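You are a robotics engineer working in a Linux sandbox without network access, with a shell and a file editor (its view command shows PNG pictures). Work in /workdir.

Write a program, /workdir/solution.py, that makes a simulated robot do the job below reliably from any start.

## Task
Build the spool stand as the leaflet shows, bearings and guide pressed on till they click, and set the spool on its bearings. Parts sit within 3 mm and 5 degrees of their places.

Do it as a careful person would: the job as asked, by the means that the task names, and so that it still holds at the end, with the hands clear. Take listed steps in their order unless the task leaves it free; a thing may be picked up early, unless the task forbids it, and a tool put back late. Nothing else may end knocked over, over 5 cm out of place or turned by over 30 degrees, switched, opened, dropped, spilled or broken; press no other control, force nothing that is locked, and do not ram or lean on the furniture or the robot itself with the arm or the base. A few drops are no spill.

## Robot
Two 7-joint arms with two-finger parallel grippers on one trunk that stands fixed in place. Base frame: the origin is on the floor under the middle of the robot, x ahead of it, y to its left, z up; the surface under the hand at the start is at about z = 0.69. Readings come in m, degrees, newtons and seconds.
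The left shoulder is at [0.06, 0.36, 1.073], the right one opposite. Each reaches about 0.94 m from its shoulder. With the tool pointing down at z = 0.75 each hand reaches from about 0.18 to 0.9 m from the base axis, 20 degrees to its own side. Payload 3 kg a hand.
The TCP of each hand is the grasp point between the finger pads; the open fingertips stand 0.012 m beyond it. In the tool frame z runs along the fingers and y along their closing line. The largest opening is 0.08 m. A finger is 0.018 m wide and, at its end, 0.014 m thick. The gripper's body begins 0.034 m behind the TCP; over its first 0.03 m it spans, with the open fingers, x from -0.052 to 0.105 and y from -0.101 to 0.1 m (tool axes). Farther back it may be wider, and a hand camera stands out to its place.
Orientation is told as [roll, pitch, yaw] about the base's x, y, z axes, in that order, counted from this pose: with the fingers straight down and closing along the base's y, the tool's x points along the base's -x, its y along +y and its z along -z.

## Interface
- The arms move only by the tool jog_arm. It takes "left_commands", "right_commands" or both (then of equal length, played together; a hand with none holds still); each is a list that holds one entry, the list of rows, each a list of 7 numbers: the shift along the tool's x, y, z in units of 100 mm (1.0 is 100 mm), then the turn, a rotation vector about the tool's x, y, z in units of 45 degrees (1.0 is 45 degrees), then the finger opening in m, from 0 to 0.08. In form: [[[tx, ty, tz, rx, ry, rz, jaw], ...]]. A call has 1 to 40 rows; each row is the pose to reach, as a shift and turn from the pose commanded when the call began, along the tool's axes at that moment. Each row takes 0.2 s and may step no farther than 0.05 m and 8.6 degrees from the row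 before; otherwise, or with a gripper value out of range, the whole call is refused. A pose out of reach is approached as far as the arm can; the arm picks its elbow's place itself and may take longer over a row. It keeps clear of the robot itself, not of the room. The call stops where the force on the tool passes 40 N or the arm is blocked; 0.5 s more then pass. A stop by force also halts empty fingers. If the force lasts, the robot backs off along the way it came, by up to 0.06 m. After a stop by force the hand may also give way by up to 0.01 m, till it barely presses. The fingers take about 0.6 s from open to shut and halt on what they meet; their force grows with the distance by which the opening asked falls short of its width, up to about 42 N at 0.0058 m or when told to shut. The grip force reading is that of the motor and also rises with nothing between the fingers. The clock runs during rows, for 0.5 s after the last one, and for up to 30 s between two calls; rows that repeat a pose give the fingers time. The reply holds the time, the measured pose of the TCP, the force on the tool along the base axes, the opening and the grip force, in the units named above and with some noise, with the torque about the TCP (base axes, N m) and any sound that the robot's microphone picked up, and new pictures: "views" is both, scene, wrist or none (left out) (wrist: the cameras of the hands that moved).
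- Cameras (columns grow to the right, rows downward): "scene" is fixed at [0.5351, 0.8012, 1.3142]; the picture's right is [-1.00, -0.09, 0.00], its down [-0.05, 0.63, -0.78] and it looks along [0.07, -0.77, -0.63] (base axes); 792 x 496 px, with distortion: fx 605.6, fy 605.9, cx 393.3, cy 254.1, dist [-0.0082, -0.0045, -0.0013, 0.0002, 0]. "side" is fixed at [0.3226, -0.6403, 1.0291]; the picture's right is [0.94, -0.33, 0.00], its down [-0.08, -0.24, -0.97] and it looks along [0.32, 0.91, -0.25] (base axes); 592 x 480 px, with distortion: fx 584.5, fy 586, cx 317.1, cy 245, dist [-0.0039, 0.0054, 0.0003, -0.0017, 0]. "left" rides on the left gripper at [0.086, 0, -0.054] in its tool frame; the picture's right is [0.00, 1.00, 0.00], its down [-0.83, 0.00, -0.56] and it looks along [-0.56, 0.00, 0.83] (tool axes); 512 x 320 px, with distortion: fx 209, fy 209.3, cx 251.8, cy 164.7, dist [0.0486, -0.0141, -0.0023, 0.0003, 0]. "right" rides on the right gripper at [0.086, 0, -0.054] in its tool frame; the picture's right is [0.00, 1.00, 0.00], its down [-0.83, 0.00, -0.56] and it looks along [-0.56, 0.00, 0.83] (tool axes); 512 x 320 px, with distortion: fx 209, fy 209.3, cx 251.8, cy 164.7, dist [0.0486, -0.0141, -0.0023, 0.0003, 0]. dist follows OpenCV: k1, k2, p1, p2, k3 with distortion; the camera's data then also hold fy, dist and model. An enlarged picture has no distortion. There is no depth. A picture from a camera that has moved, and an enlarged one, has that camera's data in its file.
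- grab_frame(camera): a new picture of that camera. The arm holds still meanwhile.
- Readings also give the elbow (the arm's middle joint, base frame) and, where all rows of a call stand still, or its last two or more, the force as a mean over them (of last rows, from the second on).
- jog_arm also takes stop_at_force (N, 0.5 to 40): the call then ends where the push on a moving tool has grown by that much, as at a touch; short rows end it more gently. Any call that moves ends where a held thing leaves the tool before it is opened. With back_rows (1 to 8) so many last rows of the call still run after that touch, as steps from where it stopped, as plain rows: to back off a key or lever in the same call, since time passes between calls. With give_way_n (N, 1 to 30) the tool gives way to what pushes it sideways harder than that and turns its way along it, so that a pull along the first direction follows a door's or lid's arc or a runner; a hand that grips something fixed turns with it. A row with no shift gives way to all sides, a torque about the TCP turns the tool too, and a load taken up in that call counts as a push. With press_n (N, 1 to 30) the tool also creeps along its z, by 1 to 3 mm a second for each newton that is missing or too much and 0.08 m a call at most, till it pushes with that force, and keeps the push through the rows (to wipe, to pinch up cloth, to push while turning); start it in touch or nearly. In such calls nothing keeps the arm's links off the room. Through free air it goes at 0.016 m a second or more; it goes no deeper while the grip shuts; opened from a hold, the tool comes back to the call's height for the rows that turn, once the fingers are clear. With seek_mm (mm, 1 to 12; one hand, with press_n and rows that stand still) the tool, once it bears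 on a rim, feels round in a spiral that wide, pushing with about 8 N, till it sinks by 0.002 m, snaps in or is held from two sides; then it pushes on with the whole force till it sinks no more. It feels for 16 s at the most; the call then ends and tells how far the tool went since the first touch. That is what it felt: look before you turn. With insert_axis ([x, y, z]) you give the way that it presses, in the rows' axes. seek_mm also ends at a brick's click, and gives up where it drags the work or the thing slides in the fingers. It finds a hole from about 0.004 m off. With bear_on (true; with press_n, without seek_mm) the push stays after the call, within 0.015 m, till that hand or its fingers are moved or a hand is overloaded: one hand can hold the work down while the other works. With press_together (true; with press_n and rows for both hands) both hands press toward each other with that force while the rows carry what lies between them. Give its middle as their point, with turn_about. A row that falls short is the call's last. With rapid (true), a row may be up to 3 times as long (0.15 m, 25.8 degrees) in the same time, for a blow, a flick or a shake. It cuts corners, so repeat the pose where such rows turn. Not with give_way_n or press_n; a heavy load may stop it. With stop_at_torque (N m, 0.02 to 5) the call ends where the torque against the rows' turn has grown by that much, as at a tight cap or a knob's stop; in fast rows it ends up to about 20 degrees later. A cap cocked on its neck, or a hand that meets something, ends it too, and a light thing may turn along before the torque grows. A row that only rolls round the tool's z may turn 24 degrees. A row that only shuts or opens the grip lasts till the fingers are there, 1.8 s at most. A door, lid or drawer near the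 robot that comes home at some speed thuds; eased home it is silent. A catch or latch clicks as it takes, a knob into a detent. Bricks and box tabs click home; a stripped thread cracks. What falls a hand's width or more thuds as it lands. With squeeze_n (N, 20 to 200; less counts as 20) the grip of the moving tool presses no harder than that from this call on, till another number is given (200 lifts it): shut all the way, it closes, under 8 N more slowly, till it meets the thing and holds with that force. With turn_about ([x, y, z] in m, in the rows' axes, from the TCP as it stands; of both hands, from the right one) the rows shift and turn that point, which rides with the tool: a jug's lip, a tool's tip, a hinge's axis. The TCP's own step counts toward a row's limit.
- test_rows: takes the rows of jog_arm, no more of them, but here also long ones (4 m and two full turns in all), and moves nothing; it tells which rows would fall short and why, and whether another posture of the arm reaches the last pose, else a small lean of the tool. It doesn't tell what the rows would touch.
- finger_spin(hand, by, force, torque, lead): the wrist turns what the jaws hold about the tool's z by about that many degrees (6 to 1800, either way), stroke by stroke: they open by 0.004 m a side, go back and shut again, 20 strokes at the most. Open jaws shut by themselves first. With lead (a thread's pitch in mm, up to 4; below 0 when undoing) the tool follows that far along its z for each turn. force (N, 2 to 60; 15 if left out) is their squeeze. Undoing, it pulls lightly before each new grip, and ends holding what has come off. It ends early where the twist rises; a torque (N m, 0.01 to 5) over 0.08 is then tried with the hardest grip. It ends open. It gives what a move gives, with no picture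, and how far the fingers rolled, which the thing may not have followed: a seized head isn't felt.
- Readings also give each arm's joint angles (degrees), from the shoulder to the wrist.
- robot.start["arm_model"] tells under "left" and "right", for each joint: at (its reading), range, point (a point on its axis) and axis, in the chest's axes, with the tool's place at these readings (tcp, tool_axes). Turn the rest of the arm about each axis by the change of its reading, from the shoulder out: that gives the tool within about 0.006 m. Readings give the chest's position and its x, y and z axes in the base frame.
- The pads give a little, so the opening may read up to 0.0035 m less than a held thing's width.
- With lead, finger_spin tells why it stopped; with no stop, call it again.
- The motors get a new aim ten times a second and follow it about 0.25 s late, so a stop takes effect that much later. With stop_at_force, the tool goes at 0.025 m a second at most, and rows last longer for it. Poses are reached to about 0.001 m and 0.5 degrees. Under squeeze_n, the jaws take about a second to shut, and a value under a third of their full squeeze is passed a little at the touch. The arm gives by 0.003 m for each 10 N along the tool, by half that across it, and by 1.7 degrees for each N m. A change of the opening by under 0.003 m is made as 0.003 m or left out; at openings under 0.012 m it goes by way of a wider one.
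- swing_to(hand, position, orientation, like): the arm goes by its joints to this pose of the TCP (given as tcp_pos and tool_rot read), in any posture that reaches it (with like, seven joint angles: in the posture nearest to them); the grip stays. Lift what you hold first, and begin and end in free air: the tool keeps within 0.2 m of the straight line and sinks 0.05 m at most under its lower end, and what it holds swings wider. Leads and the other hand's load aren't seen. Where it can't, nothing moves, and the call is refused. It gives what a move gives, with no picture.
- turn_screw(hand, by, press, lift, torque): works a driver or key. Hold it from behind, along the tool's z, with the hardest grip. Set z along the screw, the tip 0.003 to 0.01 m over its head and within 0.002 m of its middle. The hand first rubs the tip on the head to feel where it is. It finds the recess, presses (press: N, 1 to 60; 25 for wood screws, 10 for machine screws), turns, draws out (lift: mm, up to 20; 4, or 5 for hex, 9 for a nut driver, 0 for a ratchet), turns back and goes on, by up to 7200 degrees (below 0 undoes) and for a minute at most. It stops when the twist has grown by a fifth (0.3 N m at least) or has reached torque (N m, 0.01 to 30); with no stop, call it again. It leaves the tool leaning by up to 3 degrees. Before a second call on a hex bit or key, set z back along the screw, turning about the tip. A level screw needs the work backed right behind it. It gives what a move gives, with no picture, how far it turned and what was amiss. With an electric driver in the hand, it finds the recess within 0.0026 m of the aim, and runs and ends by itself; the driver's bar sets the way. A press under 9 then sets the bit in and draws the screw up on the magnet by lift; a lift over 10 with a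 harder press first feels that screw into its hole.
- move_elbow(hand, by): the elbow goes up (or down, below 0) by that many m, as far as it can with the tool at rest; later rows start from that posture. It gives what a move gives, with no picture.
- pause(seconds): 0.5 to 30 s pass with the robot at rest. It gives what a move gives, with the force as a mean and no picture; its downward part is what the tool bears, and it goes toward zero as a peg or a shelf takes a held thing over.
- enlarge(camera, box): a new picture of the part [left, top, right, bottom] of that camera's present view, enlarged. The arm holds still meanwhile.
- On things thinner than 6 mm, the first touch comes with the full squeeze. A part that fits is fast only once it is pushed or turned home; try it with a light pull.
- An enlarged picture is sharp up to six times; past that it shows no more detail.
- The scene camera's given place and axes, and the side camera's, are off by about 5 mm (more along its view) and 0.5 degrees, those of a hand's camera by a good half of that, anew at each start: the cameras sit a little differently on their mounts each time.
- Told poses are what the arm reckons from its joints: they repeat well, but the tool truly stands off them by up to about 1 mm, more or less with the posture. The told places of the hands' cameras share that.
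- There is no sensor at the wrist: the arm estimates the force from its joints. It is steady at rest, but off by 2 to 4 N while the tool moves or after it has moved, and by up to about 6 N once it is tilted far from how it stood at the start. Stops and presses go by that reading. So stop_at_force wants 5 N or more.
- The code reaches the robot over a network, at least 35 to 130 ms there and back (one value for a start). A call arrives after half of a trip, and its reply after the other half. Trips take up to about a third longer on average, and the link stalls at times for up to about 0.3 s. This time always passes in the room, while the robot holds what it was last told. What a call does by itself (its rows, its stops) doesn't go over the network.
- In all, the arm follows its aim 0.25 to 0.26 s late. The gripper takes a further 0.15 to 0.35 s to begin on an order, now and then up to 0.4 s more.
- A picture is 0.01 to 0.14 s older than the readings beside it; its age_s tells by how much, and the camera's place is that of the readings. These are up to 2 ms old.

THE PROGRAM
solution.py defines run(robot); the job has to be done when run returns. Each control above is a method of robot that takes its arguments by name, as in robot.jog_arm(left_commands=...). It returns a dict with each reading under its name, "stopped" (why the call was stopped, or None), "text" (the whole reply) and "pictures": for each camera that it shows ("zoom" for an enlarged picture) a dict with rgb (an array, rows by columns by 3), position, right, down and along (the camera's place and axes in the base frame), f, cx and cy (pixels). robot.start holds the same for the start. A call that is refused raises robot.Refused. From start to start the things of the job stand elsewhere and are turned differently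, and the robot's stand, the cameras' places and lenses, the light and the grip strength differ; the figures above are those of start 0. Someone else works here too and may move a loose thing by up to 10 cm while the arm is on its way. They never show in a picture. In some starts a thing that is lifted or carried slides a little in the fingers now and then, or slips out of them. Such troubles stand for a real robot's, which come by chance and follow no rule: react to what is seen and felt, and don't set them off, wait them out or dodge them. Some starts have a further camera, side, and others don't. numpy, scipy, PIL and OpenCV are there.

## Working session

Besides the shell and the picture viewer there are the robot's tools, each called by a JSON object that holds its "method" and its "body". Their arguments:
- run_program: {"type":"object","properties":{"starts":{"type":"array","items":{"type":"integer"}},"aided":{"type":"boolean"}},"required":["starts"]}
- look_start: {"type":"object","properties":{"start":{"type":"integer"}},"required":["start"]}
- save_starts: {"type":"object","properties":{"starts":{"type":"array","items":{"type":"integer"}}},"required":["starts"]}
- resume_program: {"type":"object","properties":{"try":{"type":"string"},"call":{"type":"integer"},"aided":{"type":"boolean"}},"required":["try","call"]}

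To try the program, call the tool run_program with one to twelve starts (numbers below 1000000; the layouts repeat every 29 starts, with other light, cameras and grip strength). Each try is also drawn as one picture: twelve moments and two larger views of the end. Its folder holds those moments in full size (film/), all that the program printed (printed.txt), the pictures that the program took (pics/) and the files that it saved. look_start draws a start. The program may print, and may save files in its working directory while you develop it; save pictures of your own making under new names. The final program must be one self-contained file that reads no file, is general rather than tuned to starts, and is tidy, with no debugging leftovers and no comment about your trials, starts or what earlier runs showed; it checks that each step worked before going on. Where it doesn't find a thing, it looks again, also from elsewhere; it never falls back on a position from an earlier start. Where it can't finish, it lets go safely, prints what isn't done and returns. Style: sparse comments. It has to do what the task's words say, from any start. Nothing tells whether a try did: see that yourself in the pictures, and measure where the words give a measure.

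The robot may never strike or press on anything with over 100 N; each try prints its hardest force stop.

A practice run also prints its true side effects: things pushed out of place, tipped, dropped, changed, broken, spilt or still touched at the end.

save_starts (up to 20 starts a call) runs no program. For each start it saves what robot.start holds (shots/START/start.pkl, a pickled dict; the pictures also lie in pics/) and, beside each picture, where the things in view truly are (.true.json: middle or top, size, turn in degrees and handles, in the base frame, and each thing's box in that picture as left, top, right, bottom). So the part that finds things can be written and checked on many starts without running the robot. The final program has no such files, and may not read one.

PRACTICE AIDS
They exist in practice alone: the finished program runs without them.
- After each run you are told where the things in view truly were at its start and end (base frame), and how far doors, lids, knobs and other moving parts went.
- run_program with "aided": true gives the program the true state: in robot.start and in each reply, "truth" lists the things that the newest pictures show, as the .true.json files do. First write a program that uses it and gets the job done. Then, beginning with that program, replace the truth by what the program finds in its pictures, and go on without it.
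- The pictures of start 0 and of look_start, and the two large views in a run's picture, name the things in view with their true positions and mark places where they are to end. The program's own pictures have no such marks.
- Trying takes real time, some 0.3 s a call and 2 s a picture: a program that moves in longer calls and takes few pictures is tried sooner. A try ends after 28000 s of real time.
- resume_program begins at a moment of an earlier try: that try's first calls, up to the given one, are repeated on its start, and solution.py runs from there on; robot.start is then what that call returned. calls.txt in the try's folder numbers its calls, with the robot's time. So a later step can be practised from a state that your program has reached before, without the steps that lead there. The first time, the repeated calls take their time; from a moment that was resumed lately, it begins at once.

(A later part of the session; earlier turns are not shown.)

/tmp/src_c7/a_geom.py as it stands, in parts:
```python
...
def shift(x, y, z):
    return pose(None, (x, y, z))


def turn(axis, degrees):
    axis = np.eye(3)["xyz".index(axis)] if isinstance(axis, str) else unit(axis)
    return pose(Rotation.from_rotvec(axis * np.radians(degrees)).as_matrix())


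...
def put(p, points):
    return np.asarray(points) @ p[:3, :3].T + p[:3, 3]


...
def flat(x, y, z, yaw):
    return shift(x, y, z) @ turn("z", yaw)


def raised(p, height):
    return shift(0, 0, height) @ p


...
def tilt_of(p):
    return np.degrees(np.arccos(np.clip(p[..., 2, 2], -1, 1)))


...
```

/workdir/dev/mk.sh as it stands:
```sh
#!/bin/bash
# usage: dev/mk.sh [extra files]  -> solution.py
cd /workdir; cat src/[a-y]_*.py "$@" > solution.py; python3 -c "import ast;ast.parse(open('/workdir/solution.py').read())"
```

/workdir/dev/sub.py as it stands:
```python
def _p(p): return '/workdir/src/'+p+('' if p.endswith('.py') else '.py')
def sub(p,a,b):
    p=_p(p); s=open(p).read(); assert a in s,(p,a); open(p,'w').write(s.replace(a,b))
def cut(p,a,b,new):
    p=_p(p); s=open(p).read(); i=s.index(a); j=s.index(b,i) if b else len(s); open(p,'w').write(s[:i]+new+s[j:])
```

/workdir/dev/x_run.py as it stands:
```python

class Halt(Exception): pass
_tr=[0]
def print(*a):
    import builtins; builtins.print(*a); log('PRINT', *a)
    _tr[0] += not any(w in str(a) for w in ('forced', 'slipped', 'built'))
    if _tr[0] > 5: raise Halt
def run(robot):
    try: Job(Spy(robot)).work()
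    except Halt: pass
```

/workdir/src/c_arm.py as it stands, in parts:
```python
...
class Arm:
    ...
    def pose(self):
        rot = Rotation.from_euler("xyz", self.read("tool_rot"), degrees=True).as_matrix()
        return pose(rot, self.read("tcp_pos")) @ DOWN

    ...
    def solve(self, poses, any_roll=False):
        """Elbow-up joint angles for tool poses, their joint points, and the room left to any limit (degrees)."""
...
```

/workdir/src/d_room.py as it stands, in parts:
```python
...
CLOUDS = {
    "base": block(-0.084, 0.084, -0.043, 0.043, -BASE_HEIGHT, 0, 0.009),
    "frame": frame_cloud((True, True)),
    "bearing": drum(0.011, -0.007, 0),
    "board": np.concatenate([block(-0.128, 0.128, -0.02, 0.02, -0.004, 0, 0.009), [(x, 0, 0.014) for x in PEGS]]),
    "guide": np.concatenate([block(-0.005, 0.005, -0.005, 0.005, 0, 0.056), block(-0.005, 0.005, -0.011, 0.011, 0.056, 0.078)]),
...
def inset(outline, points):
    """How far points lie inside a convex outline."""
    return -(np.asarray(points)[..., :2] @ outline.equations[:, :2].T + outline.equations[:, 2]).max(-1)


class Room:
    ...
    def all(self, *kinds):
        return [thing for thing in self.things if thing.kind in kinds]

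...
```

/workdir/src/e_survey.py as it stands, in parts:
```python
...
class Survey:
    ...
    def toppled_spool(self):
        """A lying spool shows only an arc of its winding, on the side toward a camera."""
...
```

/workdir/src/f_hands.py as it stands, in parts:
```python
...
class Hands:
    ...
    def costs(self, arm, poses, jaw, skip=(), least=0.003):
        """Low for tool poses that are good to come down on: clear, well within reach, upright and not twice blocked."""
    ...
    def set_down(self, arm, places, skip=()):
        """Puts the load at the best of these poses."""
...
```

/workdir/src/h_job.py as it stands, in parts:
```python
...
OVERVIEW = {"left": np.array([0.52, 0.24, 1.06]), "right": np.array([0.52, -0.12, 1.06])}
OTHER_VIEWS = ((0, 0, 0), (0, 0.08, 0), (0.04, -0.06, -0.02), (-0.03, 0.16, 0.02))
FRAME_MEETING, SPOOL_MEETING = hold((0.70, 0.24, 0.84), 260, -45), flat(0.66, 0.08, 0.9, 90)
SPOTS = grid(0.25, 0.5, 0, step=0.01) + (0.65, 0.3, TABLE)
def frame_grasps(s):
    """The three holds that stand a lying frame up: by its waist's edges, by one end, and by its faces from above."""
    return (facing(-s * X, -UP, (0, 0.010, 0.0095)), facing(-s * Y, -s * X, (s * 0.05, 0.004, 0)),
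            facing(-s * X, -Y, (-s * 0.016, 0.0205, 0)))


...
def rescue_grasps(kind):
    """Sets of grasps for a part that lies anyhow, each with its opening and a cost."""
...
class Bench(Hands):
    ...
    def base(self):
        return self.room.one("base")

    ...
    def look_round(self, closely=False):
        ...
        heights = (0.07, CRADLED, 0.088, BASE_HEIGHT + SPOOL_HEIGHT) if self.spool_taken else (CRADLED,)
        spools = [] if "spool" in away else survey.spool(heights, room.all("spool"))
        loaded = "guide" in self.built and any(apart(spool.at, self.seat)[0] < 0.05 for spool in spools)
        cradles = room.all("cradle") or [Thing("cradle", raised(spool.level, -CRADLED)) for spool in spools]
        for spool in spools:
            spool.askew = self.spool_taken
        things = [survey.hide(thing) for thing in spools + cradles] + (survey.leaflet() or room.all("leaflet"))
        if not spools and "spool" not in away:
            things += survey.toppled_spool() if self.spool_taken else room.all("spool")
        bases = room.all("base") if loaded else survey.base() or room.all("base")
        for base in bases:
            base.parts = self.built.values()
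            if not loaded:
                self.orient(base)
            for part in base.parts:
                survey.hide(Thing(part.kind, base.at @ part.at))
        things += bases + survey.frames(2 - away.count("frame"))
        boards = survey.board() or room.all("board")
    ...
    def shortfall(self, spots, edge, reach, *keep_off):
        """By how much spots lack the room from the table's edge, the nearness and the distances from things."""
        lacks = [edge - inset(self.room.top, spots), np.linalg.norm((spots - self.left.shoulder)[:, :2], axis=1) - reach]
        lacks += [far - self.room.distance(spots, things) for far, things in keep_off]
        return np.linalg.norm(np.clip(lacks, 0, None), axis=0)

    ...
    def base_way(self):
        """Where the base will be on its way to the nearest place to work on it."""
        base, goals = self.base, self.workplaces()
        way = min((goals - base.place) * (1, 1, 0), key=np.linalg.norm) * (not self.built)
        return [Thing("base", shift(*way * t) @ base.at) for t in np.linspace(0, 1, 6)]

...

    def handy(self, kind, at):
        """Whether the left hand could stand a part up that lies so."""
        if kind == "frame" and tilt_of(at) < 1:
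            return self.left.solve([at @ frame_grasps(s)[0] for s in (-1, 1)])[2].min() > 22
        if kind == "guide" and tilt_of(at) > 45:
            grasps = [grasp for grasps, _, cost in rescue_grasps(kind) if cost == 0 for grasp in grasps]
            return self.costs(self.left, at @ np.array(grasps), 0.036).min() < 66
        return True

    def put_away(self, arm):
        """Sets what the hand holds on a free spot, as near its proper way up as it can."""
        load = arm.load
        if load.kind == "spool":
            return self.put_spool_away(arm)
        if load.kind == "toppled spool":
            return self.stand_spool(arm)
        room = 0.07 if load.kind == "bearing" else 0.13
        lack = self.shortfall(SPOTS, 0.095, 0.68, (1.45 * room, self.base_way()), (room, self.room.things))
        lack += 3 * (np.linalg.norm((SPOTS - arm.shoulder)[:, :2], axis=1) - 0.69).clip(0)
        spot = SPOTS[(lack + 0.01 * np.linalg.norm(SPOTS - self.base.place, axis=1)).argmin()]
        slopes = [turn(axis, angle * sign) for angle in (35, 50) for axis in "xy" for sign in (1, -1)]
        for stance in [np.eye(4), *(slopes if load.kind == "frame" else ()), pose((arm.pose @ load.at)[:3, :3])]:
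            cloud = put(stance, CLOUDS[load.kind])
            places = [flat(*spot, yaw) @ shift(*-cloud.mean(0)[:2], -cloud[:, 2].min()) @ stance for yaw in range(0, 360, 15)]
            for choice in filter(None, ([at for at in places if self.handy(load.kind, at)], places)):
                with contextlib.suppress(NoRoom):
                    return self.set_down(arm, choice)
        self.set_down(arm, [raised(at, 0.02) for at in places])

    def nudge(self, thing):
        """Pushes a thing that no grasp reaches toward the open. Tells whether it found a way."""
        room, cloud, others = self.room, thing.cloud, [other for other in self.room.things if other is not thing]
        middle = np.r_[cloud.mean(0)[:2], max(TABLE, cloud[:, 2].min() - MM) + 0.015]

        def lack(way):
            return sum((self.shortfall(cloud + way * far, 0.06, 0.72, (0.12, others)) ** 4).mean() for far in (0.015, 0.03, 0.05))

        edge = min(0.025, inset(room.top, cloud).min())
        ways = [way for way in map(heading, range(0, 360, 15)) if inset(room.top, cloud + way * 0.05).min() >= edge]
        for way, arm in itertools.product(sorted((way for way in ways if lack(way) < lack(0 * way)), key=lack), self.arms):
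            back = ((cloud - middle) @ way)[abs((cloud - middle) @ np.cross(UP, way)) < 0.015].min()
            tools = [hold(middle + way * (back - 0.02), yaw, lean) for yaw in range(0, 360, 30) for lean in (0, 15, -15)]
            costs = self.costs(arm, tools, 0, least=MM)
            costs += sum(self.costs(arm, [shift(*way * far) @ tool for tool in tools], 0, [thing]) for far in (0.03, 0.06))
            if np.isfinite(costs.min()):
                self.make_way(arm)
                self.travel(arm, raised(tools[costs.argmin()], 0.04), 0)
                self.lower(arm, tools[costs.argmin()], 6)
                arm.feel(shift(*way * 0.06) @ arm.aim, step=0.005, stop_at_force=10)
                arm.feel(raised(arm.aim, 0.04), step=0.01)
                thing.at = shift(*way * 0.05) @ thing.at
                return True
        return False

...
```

View /tmp/m.jpg

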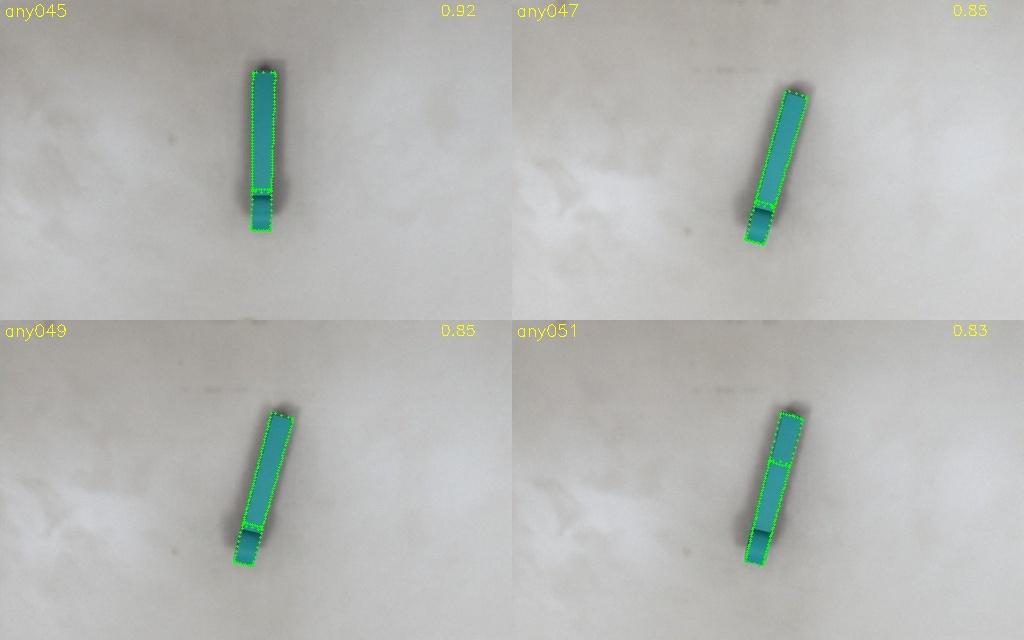

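```bash
cd /workdir/dev; cat > e1.py <<'EOF'
from sub import *
sub('h_job',"(0.04, -0.06, -0.02), (-0.03, 0.16, 0.02))","(0.05, 0.03, -0.02), (-0.03, 0.16, 0.02))")
sub('h_job',"""            things += survey.toppled_spool() if self.spool_taken else room.all("spool")
""","""            things += (survey.toppled_spool() if self.spool_taken else []) or room.all("spool", "toppled spool")
""")
cut('h_job','    def handy(self','    def put_away(self','''    def awkwardness(self, kind, at):
        """How hard it would be for the left hand to stand a part up that lies so."""
        if kind == "frame" and tilt_of(at) < 1:
            return max(0, 25 - self.left.solve([at @ frame_grasps(s)[0] for s in (-1, 1)])[2].min())
        if kind == "guide" and tilt_of(at) > 45:
            grasps = [grasp for grasps, _, cost in rescue_grasps(kind) if cost == 0 for grasp in grasps]
            return self.costs(self.left, at @ np.array(grasps), 0.036).min()
        return 0

''')
cut('h_job','        room = 0.07 if load.kind == "bearing" else 0.13','    def nudge(self','''        room = 0.07 if load.kind == "bearing" or arm is self.right else 0.13
        spots = SPOTS[(inset(self.room.top, SPOTS) > 0.06) & (np.linalg.norm((SPOTS - arm.shoulder)[:, :2], axis=1) < 0.74)]
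        lack = self.shortfall(spots, 0.095, 0.68, (1.45 * room, self.base_way()), (room, self.room.things))
        lack += 3 * (np.linalg.norm((spots - self.left.shoulder)[:, :2], axis=1) - 0.69).clip(0) * (arm is self.left)
        spot = spots[(lack + 0.01 * np.linalg.norm(spots - self.base.place, axis=1)).argmin()]
        slopes = [turn(axis, angle * sign) for angle in (35, 50) for axis in "xy" for sign in (1, -1)]
        for stance in [np.eye(4), *(slopes if load.kind == "frame" else ()), pose((arm.pose @ load.at)[:3, :3])]:
            cloud = put(stance, CLOUDS[load.kind])
            places = np.array([flat(*spot, yaw) @ shift(*-cloud.mean(0)[:2], -cloud[:, 2].min()) @ stance for yaw in range(0, 360, 15)])
            hard = np.array([self.awkwardness(load.kind, at) for at in places])
            for choice in (places[hard <= hard.min() + 3], places):
                with contextlib.suppress(NoRoom):
                    return self.set_down(arm, choice)
        self.set_down(arm, [raised(at, 0.02) for at in places])

''')
EOF
python3 e1.py; ./mk.sh; (OMP_NUM_THREADS=1 python3 dry_g.py 0,2 > /tmp/g0.txt 2>&1 &  OMP_NUM_THREADS=1 timeout 560 python3 dry_g.py 1,3 > /tmp/g1.txt 2>&1; wait) ; grep -c . /tmp/g0.txt /tmp/g1.txt; grep FAIL /tmp/g0.txt /tmp/g1.txt; grep -h ' rg' /tmp/g0.txt /tmp/g1.txt
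```

```text
/tmp/g0.txt:58
/tmp/g1.txt:58
/tmp/g0.txt:19 0 [760  14] edge FAIL the left hand has no room there @stand_guide/pick/pick/best nonudge SPOOL ls lg lg lg lg lg 25s
/tmp/g0.txt:5 2 [810 219] flat FAIL there is no getting at the guide @stand_guide/move_aside/move_aside nonudge 7s
/tmp/g1.txt:12 1 [ 692 -226] edge FAIL there is no getting at the guide @stand_guide/move_aside/move_aside nonudge SPOOL ls nudge nonudge 18s
/tmp/g1.txt:28 1 [724  88] flat FAIL there is no getting at the guide @stand_guide/move_aside/move_aside nonudge SPOOL ls nonudge 3s
/tmp/g1.txt:0 3 [ 590 -177] edge FAIL there is no getting at the guide @stand_guide/move_aside/move_aside nonudge SPOOL ls nudge nonudge 16s
/tmp/g1.txt:10 3 [613  -1] edge FAIL there is no getting at the guide @stand_guide/move_aside/move_aside nonudge SPOOL ls nonudge 18s
/tmp/g1.txt:12 3 [770   1] flat FAIL the left hand has no room there @stand_guide/pick/pick/best nudge nudge nudge nudge nudge nudge 12s
/tmp/g1.txt:22 3 [ 735 -164] flat FAIL the left hand has no room there @stand_guide/move_aside/move_aside/put_away/set_down/best nonudge SPOOL rs rg nudge lg 22s
13 0 [ 692 -202] flat ok nonudge SPOOL rs rg lg lg lg | SPOOL ls 21s
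15 0 [ 733 -177] flat ok nonudge SPOOL rs rg lg lg | SPOOL ls 18s
25 0 [ 650 -166] edge ok nonudge SPOOL ls rg lg | SPOOL ls 14s
0 2 [647 -43] flat ok rg lg lg | SPOOL ls 9s
3 2 [ 685 -172] flat ok nonudge SPOOL rs rg rg lg lg lg | SPOOL ls 23s
26 2 [ 740 -102] flat ok nonudge SPOOL rs rg lg | SPOOL ls 7s
27 2 [ 733 -155] flat ok rg lg | SPOOL rs 2s
1 1 [686  80] flat ok rg lg | SPOOL ls 5s
13 1 [ 679 -208] flat ok nonudge SPOOL rs rg lg | SPOOL ls 14s
22 1 [ 696 -214] edge ok rg lg | SPOOL rs 6s
22 3 [ 735 -164] flat FAIL the left hand has no room there @stand_guide/move_aside/move_aside/put_away/set_down/best nonudge SPOOL rs rg nudge lg 22s
```

```bash
cd /workdir/dev; cat > e1.py <<'EOF'
from sub import *
cut('h_job','        room = 0.07 if load.kind == "bearing" or arm','        slopes = [turn(axis','''        room = 0.07 if load.kind == "bearing" or arm is self.right else 0.13
        too_far = np.linalg.norm((SPOTS - arm.shoulder)[:, :2], axis=1) - (0.69 if arm is self.left else 0.73)
        lack = self.shortfall(SPOTS, 0.095, 0.68, (1.45 * room, self.base_way()), (room, self.room.things))
        lack += 3 * too_far.clip(0) + (inset(self.room.top, SPOTS) < 0.06)
        spot = SPOTS[(lack + 0.01 * np.linalg.norm(SPOTS - self.base.place, axis=1)).argmin()]
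''')
EOF
python3 e1.py; ./mk.sh; OMP_NUM_THREADS=1 python3 dry.py - 0 2 11 22 & OMP_NUM_THREADS=1 python3 dry_g.py 0 13 15 25; wait; cd ..; dev/mk.sh dev/hooks.py dev/x_run.py
```

```text
2 0  ok aside aside tow tow tow 11s
13 0 [ 692 -202] flat ok nonudge SPOOL rs rg lg lg lg | SPOOL ls 17s
11 0  ok aside aside tow tow tow 13s
15 0 [ 733 -177] flat ok nonudge SPOOL rs rg lg lg | SPOOL ls 17s
22 0  ok aside aside tow tow tow 18s
25 0 [ 650 -166] edge ok nonudge SPOOL ls rg lg | SPOOL ls 13s
```

{"method": "run_program", "body": {"starts": [101,102,103,104,105,106,107,108,109,110,111,112], "aided": true}}

```text
start 101: the program ran to its end; ended at 757 s after 307 calls; force stops 0; side effects: none; picture: runs/070_start101/film.png
truly, at the start (base frame, m): stand base middle [0.743, -0.064, 0.698], turned -143.0 degrees; side frame middle [0.575, 0.138, 0.699], turned -79.0 degrees; side frame middle [0.809, 0.137, 0.699], turned -127.0 degrees; sample spool middle [0.776, -0.228, 0.766], turned -16.0 degrees; ball bearing middle [0.592, 0.0, 0.705], turned -95.0 degrees; ball bearing middle [0.588, -0.053, 0.705], turned -95.0 degrees; ball bearing middle [0.584, -0.106, 0.705], turned -95.0 degrees; ball bearing middle [0.58, -0.159, 0.705], turned -95.0 degrees; filament guide middle [0.575, -0.212, 0.733], turned -95.0 degrees; peg board middle [0.584, -0.106, 0.699], turned -95.0 degrees; spool cradle middle [0.776, -0.228, 0.698], turned -16.0 degrees
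truly, at the end (base frame, m): stand base middle [0.719, 0.188, 0.698], turned -134.0 degrees; side frame middle [0.71, 0.213, 0.721], turned 46.0 degrees; side frame middle [0.744, 0.179, 0.721], turned -134.0 degrees; sample spool middle [0.728, 0.195, 0.793], turned -134.0 degrees; ball bearing middle [0.771, 0.212, 0.724], turned -134.0 degrees; ball bearing middle [0.712, 0.152, 0.724], turned -134.0 degrees; ball bearing middle [0.683, 0.18, 0.724], turned 46.0 degrees; ball bearing middle [0.742, 0.24, 0.724], turned 46.0 degrees; filament guide middle [0.67, 0.137, 0.735], turned 46.0 degrees
truly, parts that move: spare teaching panel stop button slides from 0 (shut) to 5 (open) mm: 0 at the start, 0 to 0 on the way, 0 at the end
The stand is built and carries the spool.

start 102: the program ran to its end; ended at 1157 s after 465 calls; force stops 0; side effects: none; picture: runs/070_start102/film.png
truly, at the start (base frame, m): stand base middle [0.809, -0.104, 0.698], turned 159.0 degrees; side frame middle [0.641, 0.193, 0.699], turned -96.0 degrees; side frame middle [0.728, 0.201, 0.699], turned -86.0 degrees; sample spool middle [0.815, -0.254, 0.766], turned -19.0 degrees; ball bearing middle [0.67, -0.018, 0.705], turned -95.0 degrees; ball bearing middle [0.665, -0.071, 0.705], turned -95.0 degrees; ball bearing middle [0.661, -0.124, 0.705], turned -95.0 degrees; ball bearing middle [0.656, -0.177, 0.705], turned -95.0 degrees; filament guide middle [0.651, -0.23, 0.733], turned -95.0 degrees; peg board middle [0.661, -0.124, 0.699], turned -95.0 degrees; spool cradle middle [0.815, -0.254, 0.698], turned -19.0 degrees
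truly, at the end (base frame, m): stand base middle [0.716, 0.166, 0.698], turned 151.0 degrees; side frame middle [0.738, 0.18, 0.721], turned -29.0 degrees; side frame middle [0.715, 0.139, 0.721], turned 151.0 degrees; sample spool middle [0.726, 0.16, 0.793], turned -29.0 degrees; ball bearing middle [0.753, 0.122, 0.724], turned 151.0 degrees; ball bearing middle [0.68, 0.163, 0.724], turned 151.0 degrees; ball bearing middle [0.699, 0.197, 0.724], turned -29.0 degrees; ball bearing middle [0.773, 0.156, 0.724], turned -29.0 degrees; filament guide middle [0.655, 0.2, 0.735], turned -28.0 degrees
truly, parts that move: spare teaching panel stop button slides from 0 (shut) to 5 (open) mm: 0 at the start, 0 to 0 on the way, 0 at the end
the first frame: the frame slipped out of the left hand
the second frame: the bearing slipped out of the left hand
the spool: the spool slipped out of the right hand
The stand is built and carries the spool.

start 103: the program ran to its end; ended at 890 s after 363 calls; force stops 0; side effects: none; picture: runs/070_start103/film.png
truly, at the start (base frame, m): stand base middle [0.731, 0.044, 0.698], turned 22.0 degrees; side frame middle [0.587, 0.303, 0.699], turned 114.0 degrees; side frame middle [0.724, 0.253, 0.699], turned -80.0 degrees; sample spool middle [0.766, -0.084, 0.766], turned -4.0 degrees; ball bearing middle [0.599, 0.161, 0.705], turned -97.0 degrees; ball bearing middle [0.593, 0.108, 0.705], turned -97.0 degrees; ball bearing middle [0.587, 0.056, 0.705], turned -97.0 degrees; ball bearing middle [0.581, 0.003, 0.705], turned -97.0 degrees; filament guide middle [0.575, -0.05, 0.733], turned -97.0 degrees; spool cradle middle [0.766, -0.084, 0.698], turned -4.0 degrees; peg board middle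 [0.587, 0.056, 0.699], turned -97.0 degrees
truly, at the end (base frame, m): stand base middle [0.697, 0.316, 0.698], turned 21.0 degrees; side frame middle [0.678, 0.333, 0.721], turned 21.0 degrees; side frame middle [0.695, 0.29, 0.721], turned -159.0 degrees; sample spool middle [0.686, 0.312, 0.793], turned 21.0 degrees; ball bearing middle [0.64, 0.315, 0.724], turned -158.0 degrees; ball bearing middle [0.718, 0.345, 0.724], turned -158.0 degrees; ball bearing middle [0.733, 0.308, 0.724], turned -159.0 degrees; ball bearing middle [0.654, 0.278, 0.724], turned -160.0 degrees; filament guide middle [0.763, 0.341, 0.735], turned -159.0 degrees
the first frame: the frame is not where it was
The stand is built and carries the spool.

start 104: the program ran to its end; ended at 1145 s after 460 calls; force stops 0; side effects: none; picture: runs/070_start104/film.png
truly, at the start (base frame, m): stand base middle [0.758, -0.029, 0.698], turned -36.0 degrees; side frame middle [0.571, 0.193, 0.699], turned -99.0 degrees; side frame middle [0.738, 0.217, 0.699], turned -72.0 degrees; sample spool middle [0.757, -0.187, 0.766], turned -29.0 degrees; ball bearing middle [0.625, 0.007, 0.705], turned -98.0 degrees; ball bearing middle [0.618, -0.046, 0.705], turned -98.0 degrees; ball bearing middle [0.61, -0.098, 0.705], turned -98.0 degrees; ball bearing middle [0.603, -0.151, 0.705], turned -98.0 degrees; filament guide middle [0.595, -0.203, 0.733], turned -98.0 degrees; peg board middle [0.61, -0.098, 0.699], turned -98.0 degrees; spool cradle middle [0.757, -0.187, 0.698], turned -29.0 degrees
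truly, at the end (base frame, m): stand base middle [0.679, 0.176, 0.698], turned -35.0 degrees; side frame middle [0.655, 0.164, 0.721], turned 145.0 degrees; side frame middle [0.683, 0.202, 0.721], turned -35.0 degrees; sample spool middle [0.67, 0.184, 0.793], turned -35.0 degrees; ball bearing middle [0.646, 0.223, 0.724], turned -35.0 degrees; ball bearing middle [0.715, 0.175, 0.724], turned -35.0 degrees; ball bearing middle [0.692, 0.143, 0.724], turned 145.0 degrees; ball bearing middle [0.623, 0.191, 0.724], turned 144.0 degrees; filament guide middle [0.736, 0.136, 0.735], turned -35.0 degrees
the first frame: the frame slipped out of the left hand
the first frame: the frame slipped out of the left hand
the second frame: the bearing slipped out of the left hand
The stand is built and carries the spool.

start 105: the program ran to its end; ended at 695 s after 298 calls; force stops 0; side effects: none; picture: runs/070_start105/film.png
truly, at the start (base frame, m): stand base middle [0.739, 0.076, 0.698], turned -165.0 degrees; side frame middle [0.772, 0.248, 0.699], turned -86.0 degrees; side frame middle [0.648, 0.301, 0.699], turned -67.0 degrees; sample spool middle [0.753, -0.048, 0.766], turned -14.0 degrees; ball bearing middle [0.604, 0.12, 0.705], turned -93.0 degrees; ball bearing middle [0.602, 0.067, 0.705], turned -93.0 degrees; ball bearing middle [0.599, 0.014, 0.705], turned -93.0 degrees; ball bearing middle [0.596, -0.038, 0.705], turned -93.0 degrees; filament guide middle [0.593, -0.091, 0.733], turned -93.0 degrees; peg board middle [0.599, 0.014, 0.699], turned -93.0 degrees; spool cradle middle [0.753, -0.048, 0.698], turned -14.0 degrees
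truly, at the end (base frame, m): stand base middle [0.74, 0.299, 0.698], turned -162.0 degrees; side frame middle [0.745, 0.325, 0.721], turned 18.0 degrees; side frame middle [0.759, 0.281, 0.721], turned -162.0 degrees; sample spool middle [0.752, 0.303, 0.793], turned 18.0 degrees; ball bearing middle [0.798, 0.297, 0.724], turned -162.0 degrees; ball bearing middle [0.718, 0.271, 0.724], turned -162.0 degrees; ball bearing middle [0.706, 0.308, 0.724], turned 16.0 degrees; ball bearing middle [0.786, 0.334, 0.724], turned 17.0 degrees; filament guide middle [0.674, 0.278, 0.735], turned -163.0 degrees
The stand is built and carries the spool.

start 106: the program ran to its end; ended at 712 s after 295 calls; force stops 0; side effects: none; picture: runs/070_start106/film.png
truly, at the start (base frame, m): stand base middle [0.818, 0.196, 0.698], turned 107.0 degrees; side frame middle [0.618, 0.299, 0.699], turned -107.0 degrees; side frame middle [0.707, 0.276, 0.699], turned 87.0 degrees; sample spool middle [0.819, -0.039, 0.766], turned 4.0 degrees; ball bearing middle [0.635, 0.161, 0.705], turned -74.0 degrees; ball bearing middle [0.65, 0.11, 0.705], turned -74.0 degrees; ball bearing middle [0.665, 0.059, 0.705], turned -74.0 degrees; ball bearing middle [0.679, 0.008, 0.705], turned -74.0 degrees; filament guide middle [0.694, -0.043, 0.733], turned -74.0 degrees; peg board middle [0.665, 0.059, 0.699], turned -74.0 degrees; spool cradle middle [0.819, -0.039, 0.698], turned 4.0 degrees
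truly, at the end (base frame, m): stand base middle [0.673, 0.318, 0.698], turned 109.0 degrees; side frame middle [0.654, 0.3, 0.721], turned 108.0 degrees; side frame middle [0.699, 0.315, 0.721], turned -72.0 degrees; sample spool middle [0.676, 0.307, 0.793], turned -72.0 degrees; ball bearing middle [0.671, 0.261, 0.724], turned 107.0 degrees; ball bearing middle [0.645, 0.341, 0.724], turned 107.0 degrees; ball bearing middle [0.682, 0.353, 0.724], turned 107.0 degrees; ball bearing middle [0.708, 0.273, 0.724], turned 108.0 degrees; filament guide middle [0.65, 0.385, 0.735], turned -73.0 degrees
The stand is built and carries the spool.

start 107: the program ran to its end; ended at 1082 s after 440 calls; force stops 0; side effects: none; picture: runs/070_start107/film.png
truly, at the start (base frame, m): stand base middle [0.698, 0.027, 0.698], turned 23.0 degrees; side frame middle [0.608, 0.337, 0.699], turned -94.0 degrees; side frame middle [0.649, 0.198, 0.699], turned -43.0 degrees; sample spool middle [0.645, -0.133, 0.766], turned 11.0 degrees; ball bearing middle [0.518, 0.059, 0.705], turned -87.0 degrees; ball bearing middle [0.521, 0.006, 0.705], turned -87.0 degrees; ball bearing middle [0.524, -0.047, 0.705], turned -87.0 degrees; ball bearing middle [0.527, -0.1, 0.705], turned -87.0 degrees; filament guide middle [0.529, -0.153, 0.733], turned -87.0 degrees; spool cradle middle [0.645, -0.133, 0.698], turned 11.0 degrees; peg board middle [0.524, -0.047, 0.699], turned -87.0 degrees; roller middle [0.765, -0.539, 0.749], turned -90.0 degrees; leaflet middle [0.951, 0.064, 0.823], turned -78.0 degrees
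truly, at the end (base frame, m): stand base middle [0.643, 0.188, 0.698], turned 34.0 degrees; side frame middle [0.62, 0.201, 0.721], turned 34.0 degrees; side frame middle [0.646, 0.163, 0.721], turned -146.0 degrees; sample spool middle [0.633, 0.182, 0.793], turned 34.0 degrees; ball bearing middle [0.588, 0.174, 0.724], turned 32.0 degrees; ball bearing middle [0.657, 0.221, 0.724], turned 34.0 degrees; ball bearing middle [0.679, 0.19, 0.724], turned -145.0 degrees; ball bearing middle [0.61, 0.142, 0.724], turned -145.0 degrees; filament guide middle [0.701, 0.228, 0.735], turned 35.0 degrees; roller middle [0.765, -0.539, 0.749], turned -90.0 degrees
the first frame: the frame is not where it was
the first frame: the frame slipped out of the left hand
the guide: the guide slipped out of the left hand
The stand is built and carries the spool.

start 108: the program ran to its end; ended at 618 s after 271 calls; force stops 0; side effects: none; picture: runs/070_start108/film.png
truly, at the start (base frame, m): stand base middle [0.725, 0.087, 0.698], turned -73.0 degrees; side frame middle [0.501, 0.276, 0.699], turned -94.0 degrees; side frame middle [0.639, 0.319, 0.699], turned 87.0 degrees; sample spool middle [0.711, -0.074, 0.766], turned -12.0 degrees; ball bearing middle [0.592, 0.048, 0.705], turned -110.0 degrees; ball bearing middle [0.574, -0.002, 0.705], turned -110.0 degrees; ball bearing middle [0.556, -0.052, 0.705], turned -110.0 degrees; ball bearing middle [0.538, -0.101, 0.705], turned -110.0 degrees; filament guide middle [0.52, -0.151, 0.733], turned -110.0 degrees; peg board middle [0.556, -0.052, 0.699], turned -110.0 degrees; spool cradle middle [0.711, -0.074, 0.698], turned -12.0 degrees
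truly, at the end (base frame, m): stand base middle [0.63, 0.201, 0.698], turned -76.0 degrees; side frame middle [0.65, 0.218, 0.721], turned -76.0 degrees; side frame middle [0.604, 0.207, 0.721], turned 104.0 degrees; sample spool middle [0.627, 0.212, 0.793], turned -76.0 degrees; ball bearing middle [0.636, 0.258, 0.724], turned -76.0 degrees; ball bearing middle [0.656, 0.176, 0.724], turned -76.0 degrees; ball bearing middle [0.618, 0.167, 0.724], turned -76.0 degrees; ball bearing middle [0.598, 0.248, 0.724], turned -76.0 degrees; filament guide middle [0.647, 0.133, 0.735], turned -76.0 degrees; roller middle [0.765, -0.539, 0.749], turned -90.0 degrees
truly, parts that move: spare teaching panel stop button slides from 0 (shut) to 5 (open) mm: 0 at the start, 0 to 0 on the way, 0 at the end
The stand is built and carries the spool.

start 109: the program ran to its end; ended at 862 s after 344 calls; force stops 0; side effects: none; picture: runs/070_start109/film.png
truly, at the start (base frame, m): stand base middle [0.791, 0.024, 0.698], turned 108.0 degrees; side frame middle [0.719, 0.351, 0.699], turned -83.0 degrees; side frame middle [0.819, 0.211, 0.699], turned -16.0 degrees; sample spool middle [0.861, -0.14, 0.766], turned -1.0 degrees; ball bearing middle [0.658, 0.03, 0.705], turned -93.0 degrees; ball bearing middle [0.656, -0.023, 0.705], turned -93.0 degrees; ball bearing middle [0.653, -0.076, 0.705], turned -93.0 degrees; ball bearing middle [0.651, -0.129, 0.705], turned -93.0 degrees; filament guide middle [0.648, -0.182, 0.733], turned -93.0 degrees; peg board middle [0.653, -0.076, 0.699], turned -93.0 degrees; spool cradle middle [0.861, -0.14, 0.698], turned -1.0 degrees
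truly, at the end (base frame, m): stand base middle [0.73, 0.187, 0.698], turned 113.0 degrees; side frame middle [0.713, 0.167, 0.721], turned 113.0 degrees; side frame middle [0.757, 0.185, 0.721], turned -67.0 degrees; sample spool middle [0.735, 0.176, 0.793], turned 112.0 degrees; ball bearing middle [0.733, 0.129, 0.724], turned 113.0 degrees; ball bearing middle [0.701, 0.207, 0.724], turned 113.0 degrees; ball bearing middle [0.738, 0.222, 0.724], turned -67.0 degrees; ball bearing middle [0.77, 0.145, 0.724], turned -67.0 degrees; filament guide middle [0.704, 0.252, 0.735], turned -67.0 degrees
The stand is built and carries the spool.

start 110: the program ran to its end; ended at 842 s after 349 calls; force stops 0; side effects: none; picture: runs/070_start110/film.png
truly, at the start (base frame, m): stand base middle [0.759, 0.141, 0.698], turned 161.0 degrees; side frame middle [0.605, 0.353, 0.699], turned 95.0 degrees; side frame middle [0.759, 0.288, 0.699], turned -146.0 degrees; sample spool middle [0.716, -0.013, 0.766], turned -26.0 degrees; ball bearing middle [0.564, 0.165, 0.705], turned -89.0 degrees; ball bearing middle [0.565, 0.112, 0.705], turned -89.0 degrees; ball bearing middle [0.565, 0.059, 0.705], turned -89.0 degrees; ball bearing middle [0.566, 0.006, 0.705], turned -89.0 degrees; filament guide middle [0.567, -0.047, 0.733], turned -89.0 degrees; peg board middle [0.565, 0.059, 0.699], turned -89.0 degrees; spool cradle middle [0.716, -0.013, 0.698], turned -26.0 degrees
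truly, at the end (base frame, m): stand base middle [0.714, 0.262, 0.698], turned 160.0 degrees; side frame middle [0.717, 0.235, 0.721], turned 160.0 degrees; side frame middle [0.732, 0.279, 0.721], turned -20.0 degrees; sample spool middle [0.724, 0.257, 0.793], turned -20.0 degrees; ball bearing middle [0.757, 0.224, 0.724], turned -20.0 degrees; ball bearing middle [0.678, 0.253, 0.724], turned -20.0 degrees; ball bearing middle [0.692, 0.289, 0.724], turned -127.0 degrees; ball bearing middle [0.771, 0.261, 0.724], turned -26.0 degrees; filament guide middle [0.648, 0.285, 0.735], turned -20.0 degrees
the second frame: the frame is not where it was
The stand is built and carries the spool.

start 111: the program ran to its end; ended at 852 s after 361 calls; force stops 0; side effects: none; picture: runs/070_start111/film.png
truly, at the start (base frame, m): stand base middle [0.814, 0.097, 0.698], turned -104.0 degrees; side frame middle [0.648, 0.334, 0.699], turned 66.0 degrees; side frame middle [0.778, 0.296, 0.699], turned 94.0 degrees; sample spool middle [0.795, -0.087, 0.766], turned 1.0 degrees; ball bearing middle [0.606, 0.173, 0.705], turned -91.0 degrees; ball bearing middle [0.605, 0.12, 0.705], turned -91.0 degrees; ball bearing middle [0.604, 0.067, 0.705], turned -91.0 degrees; ball bearing middle [0.603, 0.014, 0.705], turned -91.0 degrees; filament guide middle [0.601, -0.039, 0.733], turned -91.0 degrees; spool cradle middle [0.795, -0.087, 0.698], turned 1.0 degrees; peg board middle [0.604, 0.067, 0.699], turned -91.0 degrees
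truly, at the end (base frame, m): stand base middle [0.67, 0.319, 0.698], turned -96.0 degrees; side frame middle [0.648, 0.333, 0.721], turned 84.0 degrees; side frame middle [0.694, 0.328, 0.721], turned -96.0 degrees; sample spool middle [0.671, 0.33, 0.793], turned 84.0 degrees; ball bearing middle [0.694, 0.37, 0.724], turned 82.0 degrees; ball bearing middle [0.686, 0.287, 0.724], turned 82.0 degrees; ball bearing middle [0.647, 0.291, 0.724], turned -96.0 degrees; ball bearing middle [0.656, 0.374, 0.724], turned -96.0 degrees; filament guide middle [0.663, 0.249, 0.735], turned -96.0 degrees
the first frame: the frame is not where it was
The stand is built and carries the spool.

start 112: the program ran to its end; ended at 696 s after 299 calls; force stops 0; side effects: none; picture: runs/070_start112/film.png
truly, at the start (base frame, m): stand base middle [0.782, 0.087, 0.698], turned 108.0 degrees; side frame middle [0.595, 0.349, 0.699], turned -70.0 degrees; side frame middle [0.645, 0.085, 0.699], turned -90.0 degrees; sample spool middle [0.762, -0.17, 0.766], turned 0.0 degrees; ball bearing middle [0.546, 0.029, 0.705], turned -91.0 degrees; ball bearing middle [0.546, -0.024, 0.705], turned -91.0 degrees; ball bearing middle [0.545, -0.077, 0.705], turned -91.0 degrees; ball bearing middle [0.544, -0.13, 0.705], turned -91.0 degrees; filament guide middle [0.544, -0.183, 0.733], turned -91.0 degrees; peg board middle [0.545, -0.077, 0.699], turned -91.0 degrees; spool cradle middle [0.762, -0.17, 0.698], turned 0.0 degrees
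truly, at the end (base frame, m): stand base middle [0.696, 0.099, 0.698], turned 116.0 degrees; side frame middle [0.681, 0.078, 0.721], turned 116.0 degrees; side frame middle [0.723, 0.099, 0.721], turned -64.0 degrees; sample spool middle [0.703, 0.089, 0.793], turned -64.0 degrees; ball bearing middle [0.702, 0.042, 0.724], turned 116.0 degrees; ball bearing middle [0.666, 0.118, 0.724], turned 116.0 degrees; ball bearing middle [0.702, 0.135, 0.724], turned 107.0 degrees; ball bearing middle [0.738, 0.059, 0.724], turned 107.0 degrees; filament guide middle [0.666, 0.162, 0.735], turned -65.0 degrees
The stand is built and carries the spool.
```

```bash
cd /workdir; for d in runs/070_start1*; do echo -n "$d: "; grep -o "heard: .*" $d/log.txt | sed 's/heard: //' | tr ',' '\n' | sed 's/^ //' | cut -c1-30 | sort | uniq -c | tr '\n' ';' | sed 's/  */ /g'; echo; done; ls runs/070_start101 | grep -v -E '^(fit|state|any)'; cat dev/hooks.py | head -80
```

```text
runs/070_start101:  1 snap | stopped in row 21 (left; 2 snap | stopped in row 29 (left; 1 snap | stopped in row 30 (left; 1 snap | stopped in row 33 (left;
runs/070_start102:  1 snap | stopped in row 19 (left; 2 snap | stopped in row 30 (left; 2 snap | stopped in row 31 (left;
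runs/070_start103:  1 snap | stopped in row 23 (left; 1 snap | stopped in row 26 (left; 1 snap | stopped in row 29 (left; 1 snap | stopped in row 30 (left; 1 snap | stopped in row 31 (left;
runs/070_start104:  1 snap | stopped in row 27 (left; 1 snap | stopped in row 29 (left; 1 snap | stopped in row 30 (left; 2 snap | stopped in row 32 (left;
runs/070_start105:  1 snap | stopped in row 18 (left; 1 snap | stopped in row 27 (left; 1 snap | stopped in row 28 (left; 2 snap | stopped in row 30 (left;
runs/070_start106:  1 snap | stopped in row 19 (left; 4 snap | stopped in row 32 (left;
runs/070_start107:  1 snap | stopped in row 21 (left; 2 snap | stopped in row 28 (left; 1 snap | stopped in row 29 (left; 1 snap | stopped in row 33 (left;
runs/070_start108:  1 snap | stopped in row 21 (left; 1 snap | stopped in row 26 (left; 1 snap | stopped in row 27 (left; 1 snap | stopped in row 31 (left; 1 snap | stopped in row 33 (left;
runs/070_start109:  1 snap | stopped in row 21 (left; 1 snap | stopped in row 30 (left; 1 snap | stopped in row 31 (left; 1 snap | stopped in row 32 (left; 1 snap | stopped in row 33 (left;
runs/070_start110:  1 snap | stopped in row 19 (left; 3 snap | stopped in row 32 (left; 1 snap | stopped in row 33 (left;
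runs/070_start111:  1 snap | stopped in row 20 (left; 3 snap | stopped in row 31 (left; 1 snap | stopped in row 32 (left;
runs/070_start112:  1 snap | stopped in row 19 (left; 3 snap | stopped in row 30 (left; 1 snap | stopped in row 31 (left;
calls.txt
film
film.png
log.txt
pics
printed.txt
solution.py


# ---- development hooks
import pickle, time as _time
np.set_printoptions(precision=2, suppress=True, linewidth=200)
_log = open('log.txt', 'w'); _n = [0]; _calls=[0]
def log(*a):
    __import__('builtins').print(f'[{_calls[0]}]', *a, file=_log); _log.flush()
def P(p):
    return f'{np.round(p[:3,3]*1000,2)} rpy{np.round(Rotation.from_matrix(p[:3,:3]).as_euler("xyz",degrees=True),2)}'
_fit = fit
def fit(picture, shape, guess, slack, reach, *a, **k):
    pictures = [picture]
    at, share = _fit(picture, shape, guess, slack, reach, *a, **k)
    _n[0] += 1
    for j, p in enumerate(pictures):
        im = p.rgb[:, :, ::-1].clip(0, 255).astype(np.uint8).copy()
        pt = shape.seen_from(put(inv(at), p.camera[:3, 3]))[0]
        for u in p.project(put(at, pt)):
            if abs(u).max() < 5000: cv2.circle(im, tuple(np.round(u).astype(int)), 1, (0, 255, 0), -1)
        cv2.putText(im, f'{share:.2f}', (440, 15), 0, 0.5, (0, 255, 255))
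        cv2.imwrite(f'fit{_n[0]:03d}_{j}.jpg', im)
    d = untwist(inv(guess) @ at)
    log(f'fit{_n[0]}', shape.colour, f'share {share:.2f}', P(at), 'moved', d[:3] * 1000, np.degrees(d[3:]))
    pickle.dump(([dict(vars(p), rgb=p.rgb.clip(0,255).astype(np.uint8)) for p in pictures], guess, slack, reach, at), open(f'fit{_n[0]:03d}.pkl', 'wb'))
    return at, share
class Spy:
    def __init__(s, robot): s.robot, s.start, s.Refused = robot, robot.start, robot.Refused; s.truth = list(robot.start.get('truth', []))
    def __getattr__(s, name):
        def call(**k):
            r = getattr(s.robot, name)(**k); _calls[0] += 1
            if r.get('truth'): s.truth = r['truth']
            if name not in ('enlarge', 'grab_frame', 'test_rows'):
                h = k.get('hand') or ('left' if 'left_commands' in k else 'right')
                extra = [l for l in r['text'].split('\n') if not l.startswith(('time', 'left_', 'right_', 'chest','stops so far')) and 'joints allow' not in l]
                log('   ', name[:3], h[0], f"t={r['time']}", np.array(r[h + '_tcp_pos']) * 1000, np.array(r[h + '_tool_rot']), 'F', np.array(r[h + '_ft_force']), 'w', r[h + '_gripper_width'], 'q', np.array(r[h + '_joint angles']).astype(int)[[2, 3, 6]], *(['HEARD', {a: b for a, b in r.items() if 'heard' in a or 'sound' in a}] if 'heard' in r['text'] else []),
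                    {a: b for a, b in k.items() if 'commands' not in a} or '', ' | '.join(extra).replace('the force on the tool changed by as much as was asked; the commanded pose now lies on the row\'s line, as far along as the tool got','touch')[:300])
            return r
        return call
def truth(robot, name):
    return [t for t in robot.start['truth'] if name in t['name']]
def tframe(t):
    return flat(*t['centre'][:2], 0.694, t['yaw']) @ shift(0, -0.025, 0)
def tool(point, yaw, lean=0):
    return flat(*point, yaw) @ turn('y', lean) @ DOWN
def snap(arm, name, points=None, margin=0.01):
    p = arm.photo(points, margin); cv2.imwrite(name + '.png', p.rgb[:, :, ::-1].clip(0, 255).astype(np.uint8)); return p
def settle(arm, target, tol=0.15 * MM):
    for _ in range(5):
        e = target[:3, 3] - arm.pose[:3, 3]
        if np.linalg.norm(e) < tol: break
        arm.move(shift(*e) @ arm.aim)
def resumed(robot, n):
    robot = Spy(robot); s = pickle.load(open(f'/workdir/shots/{n}/start.pkl', 'rb'))
    robot.start = {**s, **{k: v for k, v in robot.start.items() if k != 'pictures'}}
    return robot

_near = fit_near
def fit_near(picture, shape, guess, slack, reach, others):
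    global fit
    at, share = fit(picture, shape, guess, slack, reach)
    if share < 0.72:
        keep, fit = fit, _fit
        far, more = _near(picture, shape, guess, slack, reach, others); fit = keep
        if more > share + 0.01: log('<< near', round(share, 2), round(more, 2), np.round(apart(guess, far), 3)); fit(picture, shape, far, slack, reach / 4); return far, more
    return at, share
def _traced(cls, name):
    f = getattr(cls, name)
    def g(self, *a, **k):
        log('>>', name, *[getattr(x, 'kind', getattr(x, 'name', '')) or (x if isinstance(x, (int, float)) else '') for x in a])
        if name in _SAVE: save_state(self)
        try: r = f(self, *a, **k)
        except Trouble as e: log('!!', name, e); raise
        if name in ('look_round',): log('ROOM', *[f'{t.kind}{np.round(t.place*1000).astype(int)}{bearing_of(t.at[:3,0]):.0f}' + (f'/tilt{tilt_of(t.at):.0f}' if t.askew else '') for t in self.room.things if t.kind not in ('cradle','leaflet','board') and abs(t.height-PEG_LEVEL)>1e-6])
        if name == 'make_out': log('<< make_out', a[0].kind, P(a[0].at), a[0].askew, f'tilt {tilt_of(a[0].at):.0f}')
        if name == 'spool_seated' and self.room.all('spool'): log('<< seated', r, P(inv(self.base.level @ shift(SLOT_X, 0, SPOOL_HEIGHT)) @ self.room.one('spool').at))
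        if name in ('press', 'lower', 'insert'): log('<<', name, round(float(r) * 1000, 2))
        return r
    setattr(cls, name, g)
for _name in 'raise_spool stand_spool nudge check_pins look_round move_aside put_away make_out place_base fit_bearings fetch_bearing set_bearing insert build_side plant_guide load_spool press lower pick hand_over set_down see_load recover feel_foot find_bearings fetch_frame pass_frame_back spool_seated lower_spool'.split(): _traced(Job, _name)
```

```bash
cd /workdir; cat runs/05[5-9]_*/printed.txt runs/06[0-4]_*/printed.txt runs/070_*/printed.txt | grep -v forced | cut -c1-90 | sort | uniq -c | sort -rn | head -40; python3 -m pyflakes --version 2>&1 | head -1; sed -n 80,140p dev/hooks.py
```

```text
     44 The stand is built and carries the spool.
     15 the first frame: the frame slipped out of the left hand
     10 the second frame: the bearing slipped out of the left hand
      7 the first frame: the frame is not where it was
      7 the first frame: the bearing slipped out of the left hand
      6 the spool: there is no room to stand the spool up
      6 the second frame: the frame slipped out of the left hand
      6 the guide: there is no getting at the guide
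      5 the spool: the right hand has no room there
      4 the guide: the fingers touched something on their way to the guide
      3 the spool: the spool slipped out of the left hand
      3 the second frame: the frame is not where it was
      2 the guide: the left arm was stopped: stopped in row 1 (left hand): the force on the tool p
      2 the guide: the guide slipped out of the left hand
      1 the spool: the spool slipped out of the right hand
      1 the spool: the spool is not where it was
      1 the spool: the spool has slid out to the fingertips
      1 the spool: the fingers touched something on their way to the spool
      1 the second frame: no loose bearing is to be had
      1 the guide: the guide is not where it was
      1 the first frame: the left arm was stopped: stopped in row 1 (left hand): the force on the 
      1 the first frame: the base is not where it was
python3.13: No module named pyflakes
for _name in 'raise_spool stand_spool nudge check_pins look_round move_aside put_away make_out place_base fit_bearings fetch_bearing set_bearing insert build_side plant_guide load_spool press lower pick hand_over set_down see_load recover feel_foot find_bearings fetch_frame pass_frame_back spool_seated lower_spool'.split(): _traced(Job, _name)
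_SAVE = 'move_aside place_base fit_bearings set_bearing build_side plant_guide load_spool hand_over recover feel_foot insert look_round'.split()
_gaps = bearing_gaps
def bearing_gaps(*a):
    r = _gaps(*a); log('<< gaps', [x if x is None else round(float(x) * 1000, 2) for x in r]); return r
_quiet = [False]
_any = any_pose
def any_pose(picture, kind):
    global fit
    keep, fit = fit, _fit
    t = _time.time(); at, share = _any(picture, kind); fit = keep
    _n[0] += 1; log(f'any{_n[0]}', kind, f'share {share:.2f} {_time.time()-t:.1f}s')
    pickle.dump(([dict(vars(picture), rgb=picture.rgb.clip(0,255).astype(np.uint8))], kind, None, None, at), open(f'any{_n[0]:03d}.pkl', 'wb'))
    im = picture.rgb[:, :, ::-1].clip(0, 255).astype(np.uint8).copy(); im[picture.hidden > 0] //= 2
    if at is not None:
        for u in picture.project(put(at, SHAPES[kind].seen_from(put(inv(at), picture.camera[:3, 3]))[0])): cv2.circle(im, tuple(np.round(u).astype(int)), 1, (0, 255, 0), -1)
    cv2.putText(im, f'{share:.2f}', (440, 15), 0, 0.5, (0, 255, 255)); cv2.imwrite(f'any{_n[0]:03d}.jpg', im)
    return at, share
def _dump(t): return t and (t.kind, t.at, t.askew, t.height)
def _undump(d):
    if d: t = Thing(*d[:3]); t.height = d[3]; return t
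def save_state(j):
    pics = {a.name: dict(j.left.robot.start['pictures'][a.name], rgb=None) for a in j.arms}
    pickle.dump(dict(pics=pics, top=j.room.top, fitted=j.fitted, taken=j.spool_taken, things=[_dump(t) for t in j.room.things], built={k: _dump(t) for k, t in j.built.items()}, readings={k: v for k, v in j.left.readings.items() if k not in ('pictures', 'truth')},
        arms=[dict(mount=a.mount, white=a.white, aim=a.aim, jaw=a.jaw, held=getattr(a, 'held', 0), load=_dump(a.load)) for a in j.arms]), open(f'state{_calls[0]:03d}.pkl', 'wb'))
def restore(robot, run, call):
    st = pickle.load(open(f'/workdir/runs/{run}/state{call:03d}.pkl', 'rb')); robot = Spy(robot); _calls[0] = call
    robot.start = {**st['readings'], **robot.start, 'pictures': {k: dict(p, rgb=np.zeros((320, 512, 3))) for k, p in st['pics'].items()}}
    j = Job(robot); j.troubled = True; j.spool_taken = st.get("taken", "guide" in st["built"]); j.room.top, j.fitted = st["top"], st["fitted"]; j.room.things = [_undump(t) for t in st['things']]; j.built.update({k: _undump(t) for k, t in st['built'].items()})
    for b in j.room.all('base'): b.parts = j.built.values()
    for a, d in zip(j.arms, st['arms']): a.__dict__.update(d, load=_undump(d['load']))
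    if j.right.load and j.right.load.kind == 'frame': j.passed = j.right.load
    return j
_play = Arm.play
def play(self, path, **o):
    r = _play(self, path, **o)
    d = self.pose[:3, 3] - self.aim[:3, 3]
    if np.linalg.norm(d) > 0.0015: log('      off', np.round(d * 1000, 1), round(apart(self.aim, self.pose)[1], 1))
    return r
Arm.play = play
def _once(name):
    f = globals()[name]
    def g(picture, *a):
        global fit
        if fit is _fit: return f(picture, *a)
        keep, fit = fit, _fit
        try: at, share = f(picture, *a)
        finally: fit = keep
        _n[0] += 1; log(f'fit{_n[0]}', name, f'share {share:.2f}', P(at), f'tilt {tilt_of(at):.0f}')
        im = picture.rgb[:, :, ::-1].clip(0, 255).astype(np.uint8).copy()
        for u in picture.project((FLANGE if 'flange' in name else BEARING).points(at)):
            if abs(u).max() < 5000: cv2.circle(im, tuple(np.round(u).astype(int)), 1, (0, 255, 0), -1)
        cv2.putText(im, f'{share:.2f}', (440, 15), 0, 0.5, (0, 255, 255)); cv2.imwrite(f'fit{_n[0]:03d}_0.jpg', im)
        pickle.dump(([dict(vars(picture), rgb=picture.rgb.clip(0,255).astype(np.uint8))], a, None, None, at), open(f'fit{_n[0]:03d}.pkl', 'wb'))
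        return at, share
    globals()[name] = g
_once('fit_flange'); _once('fit_bearing'); _once('any_bearing')
```

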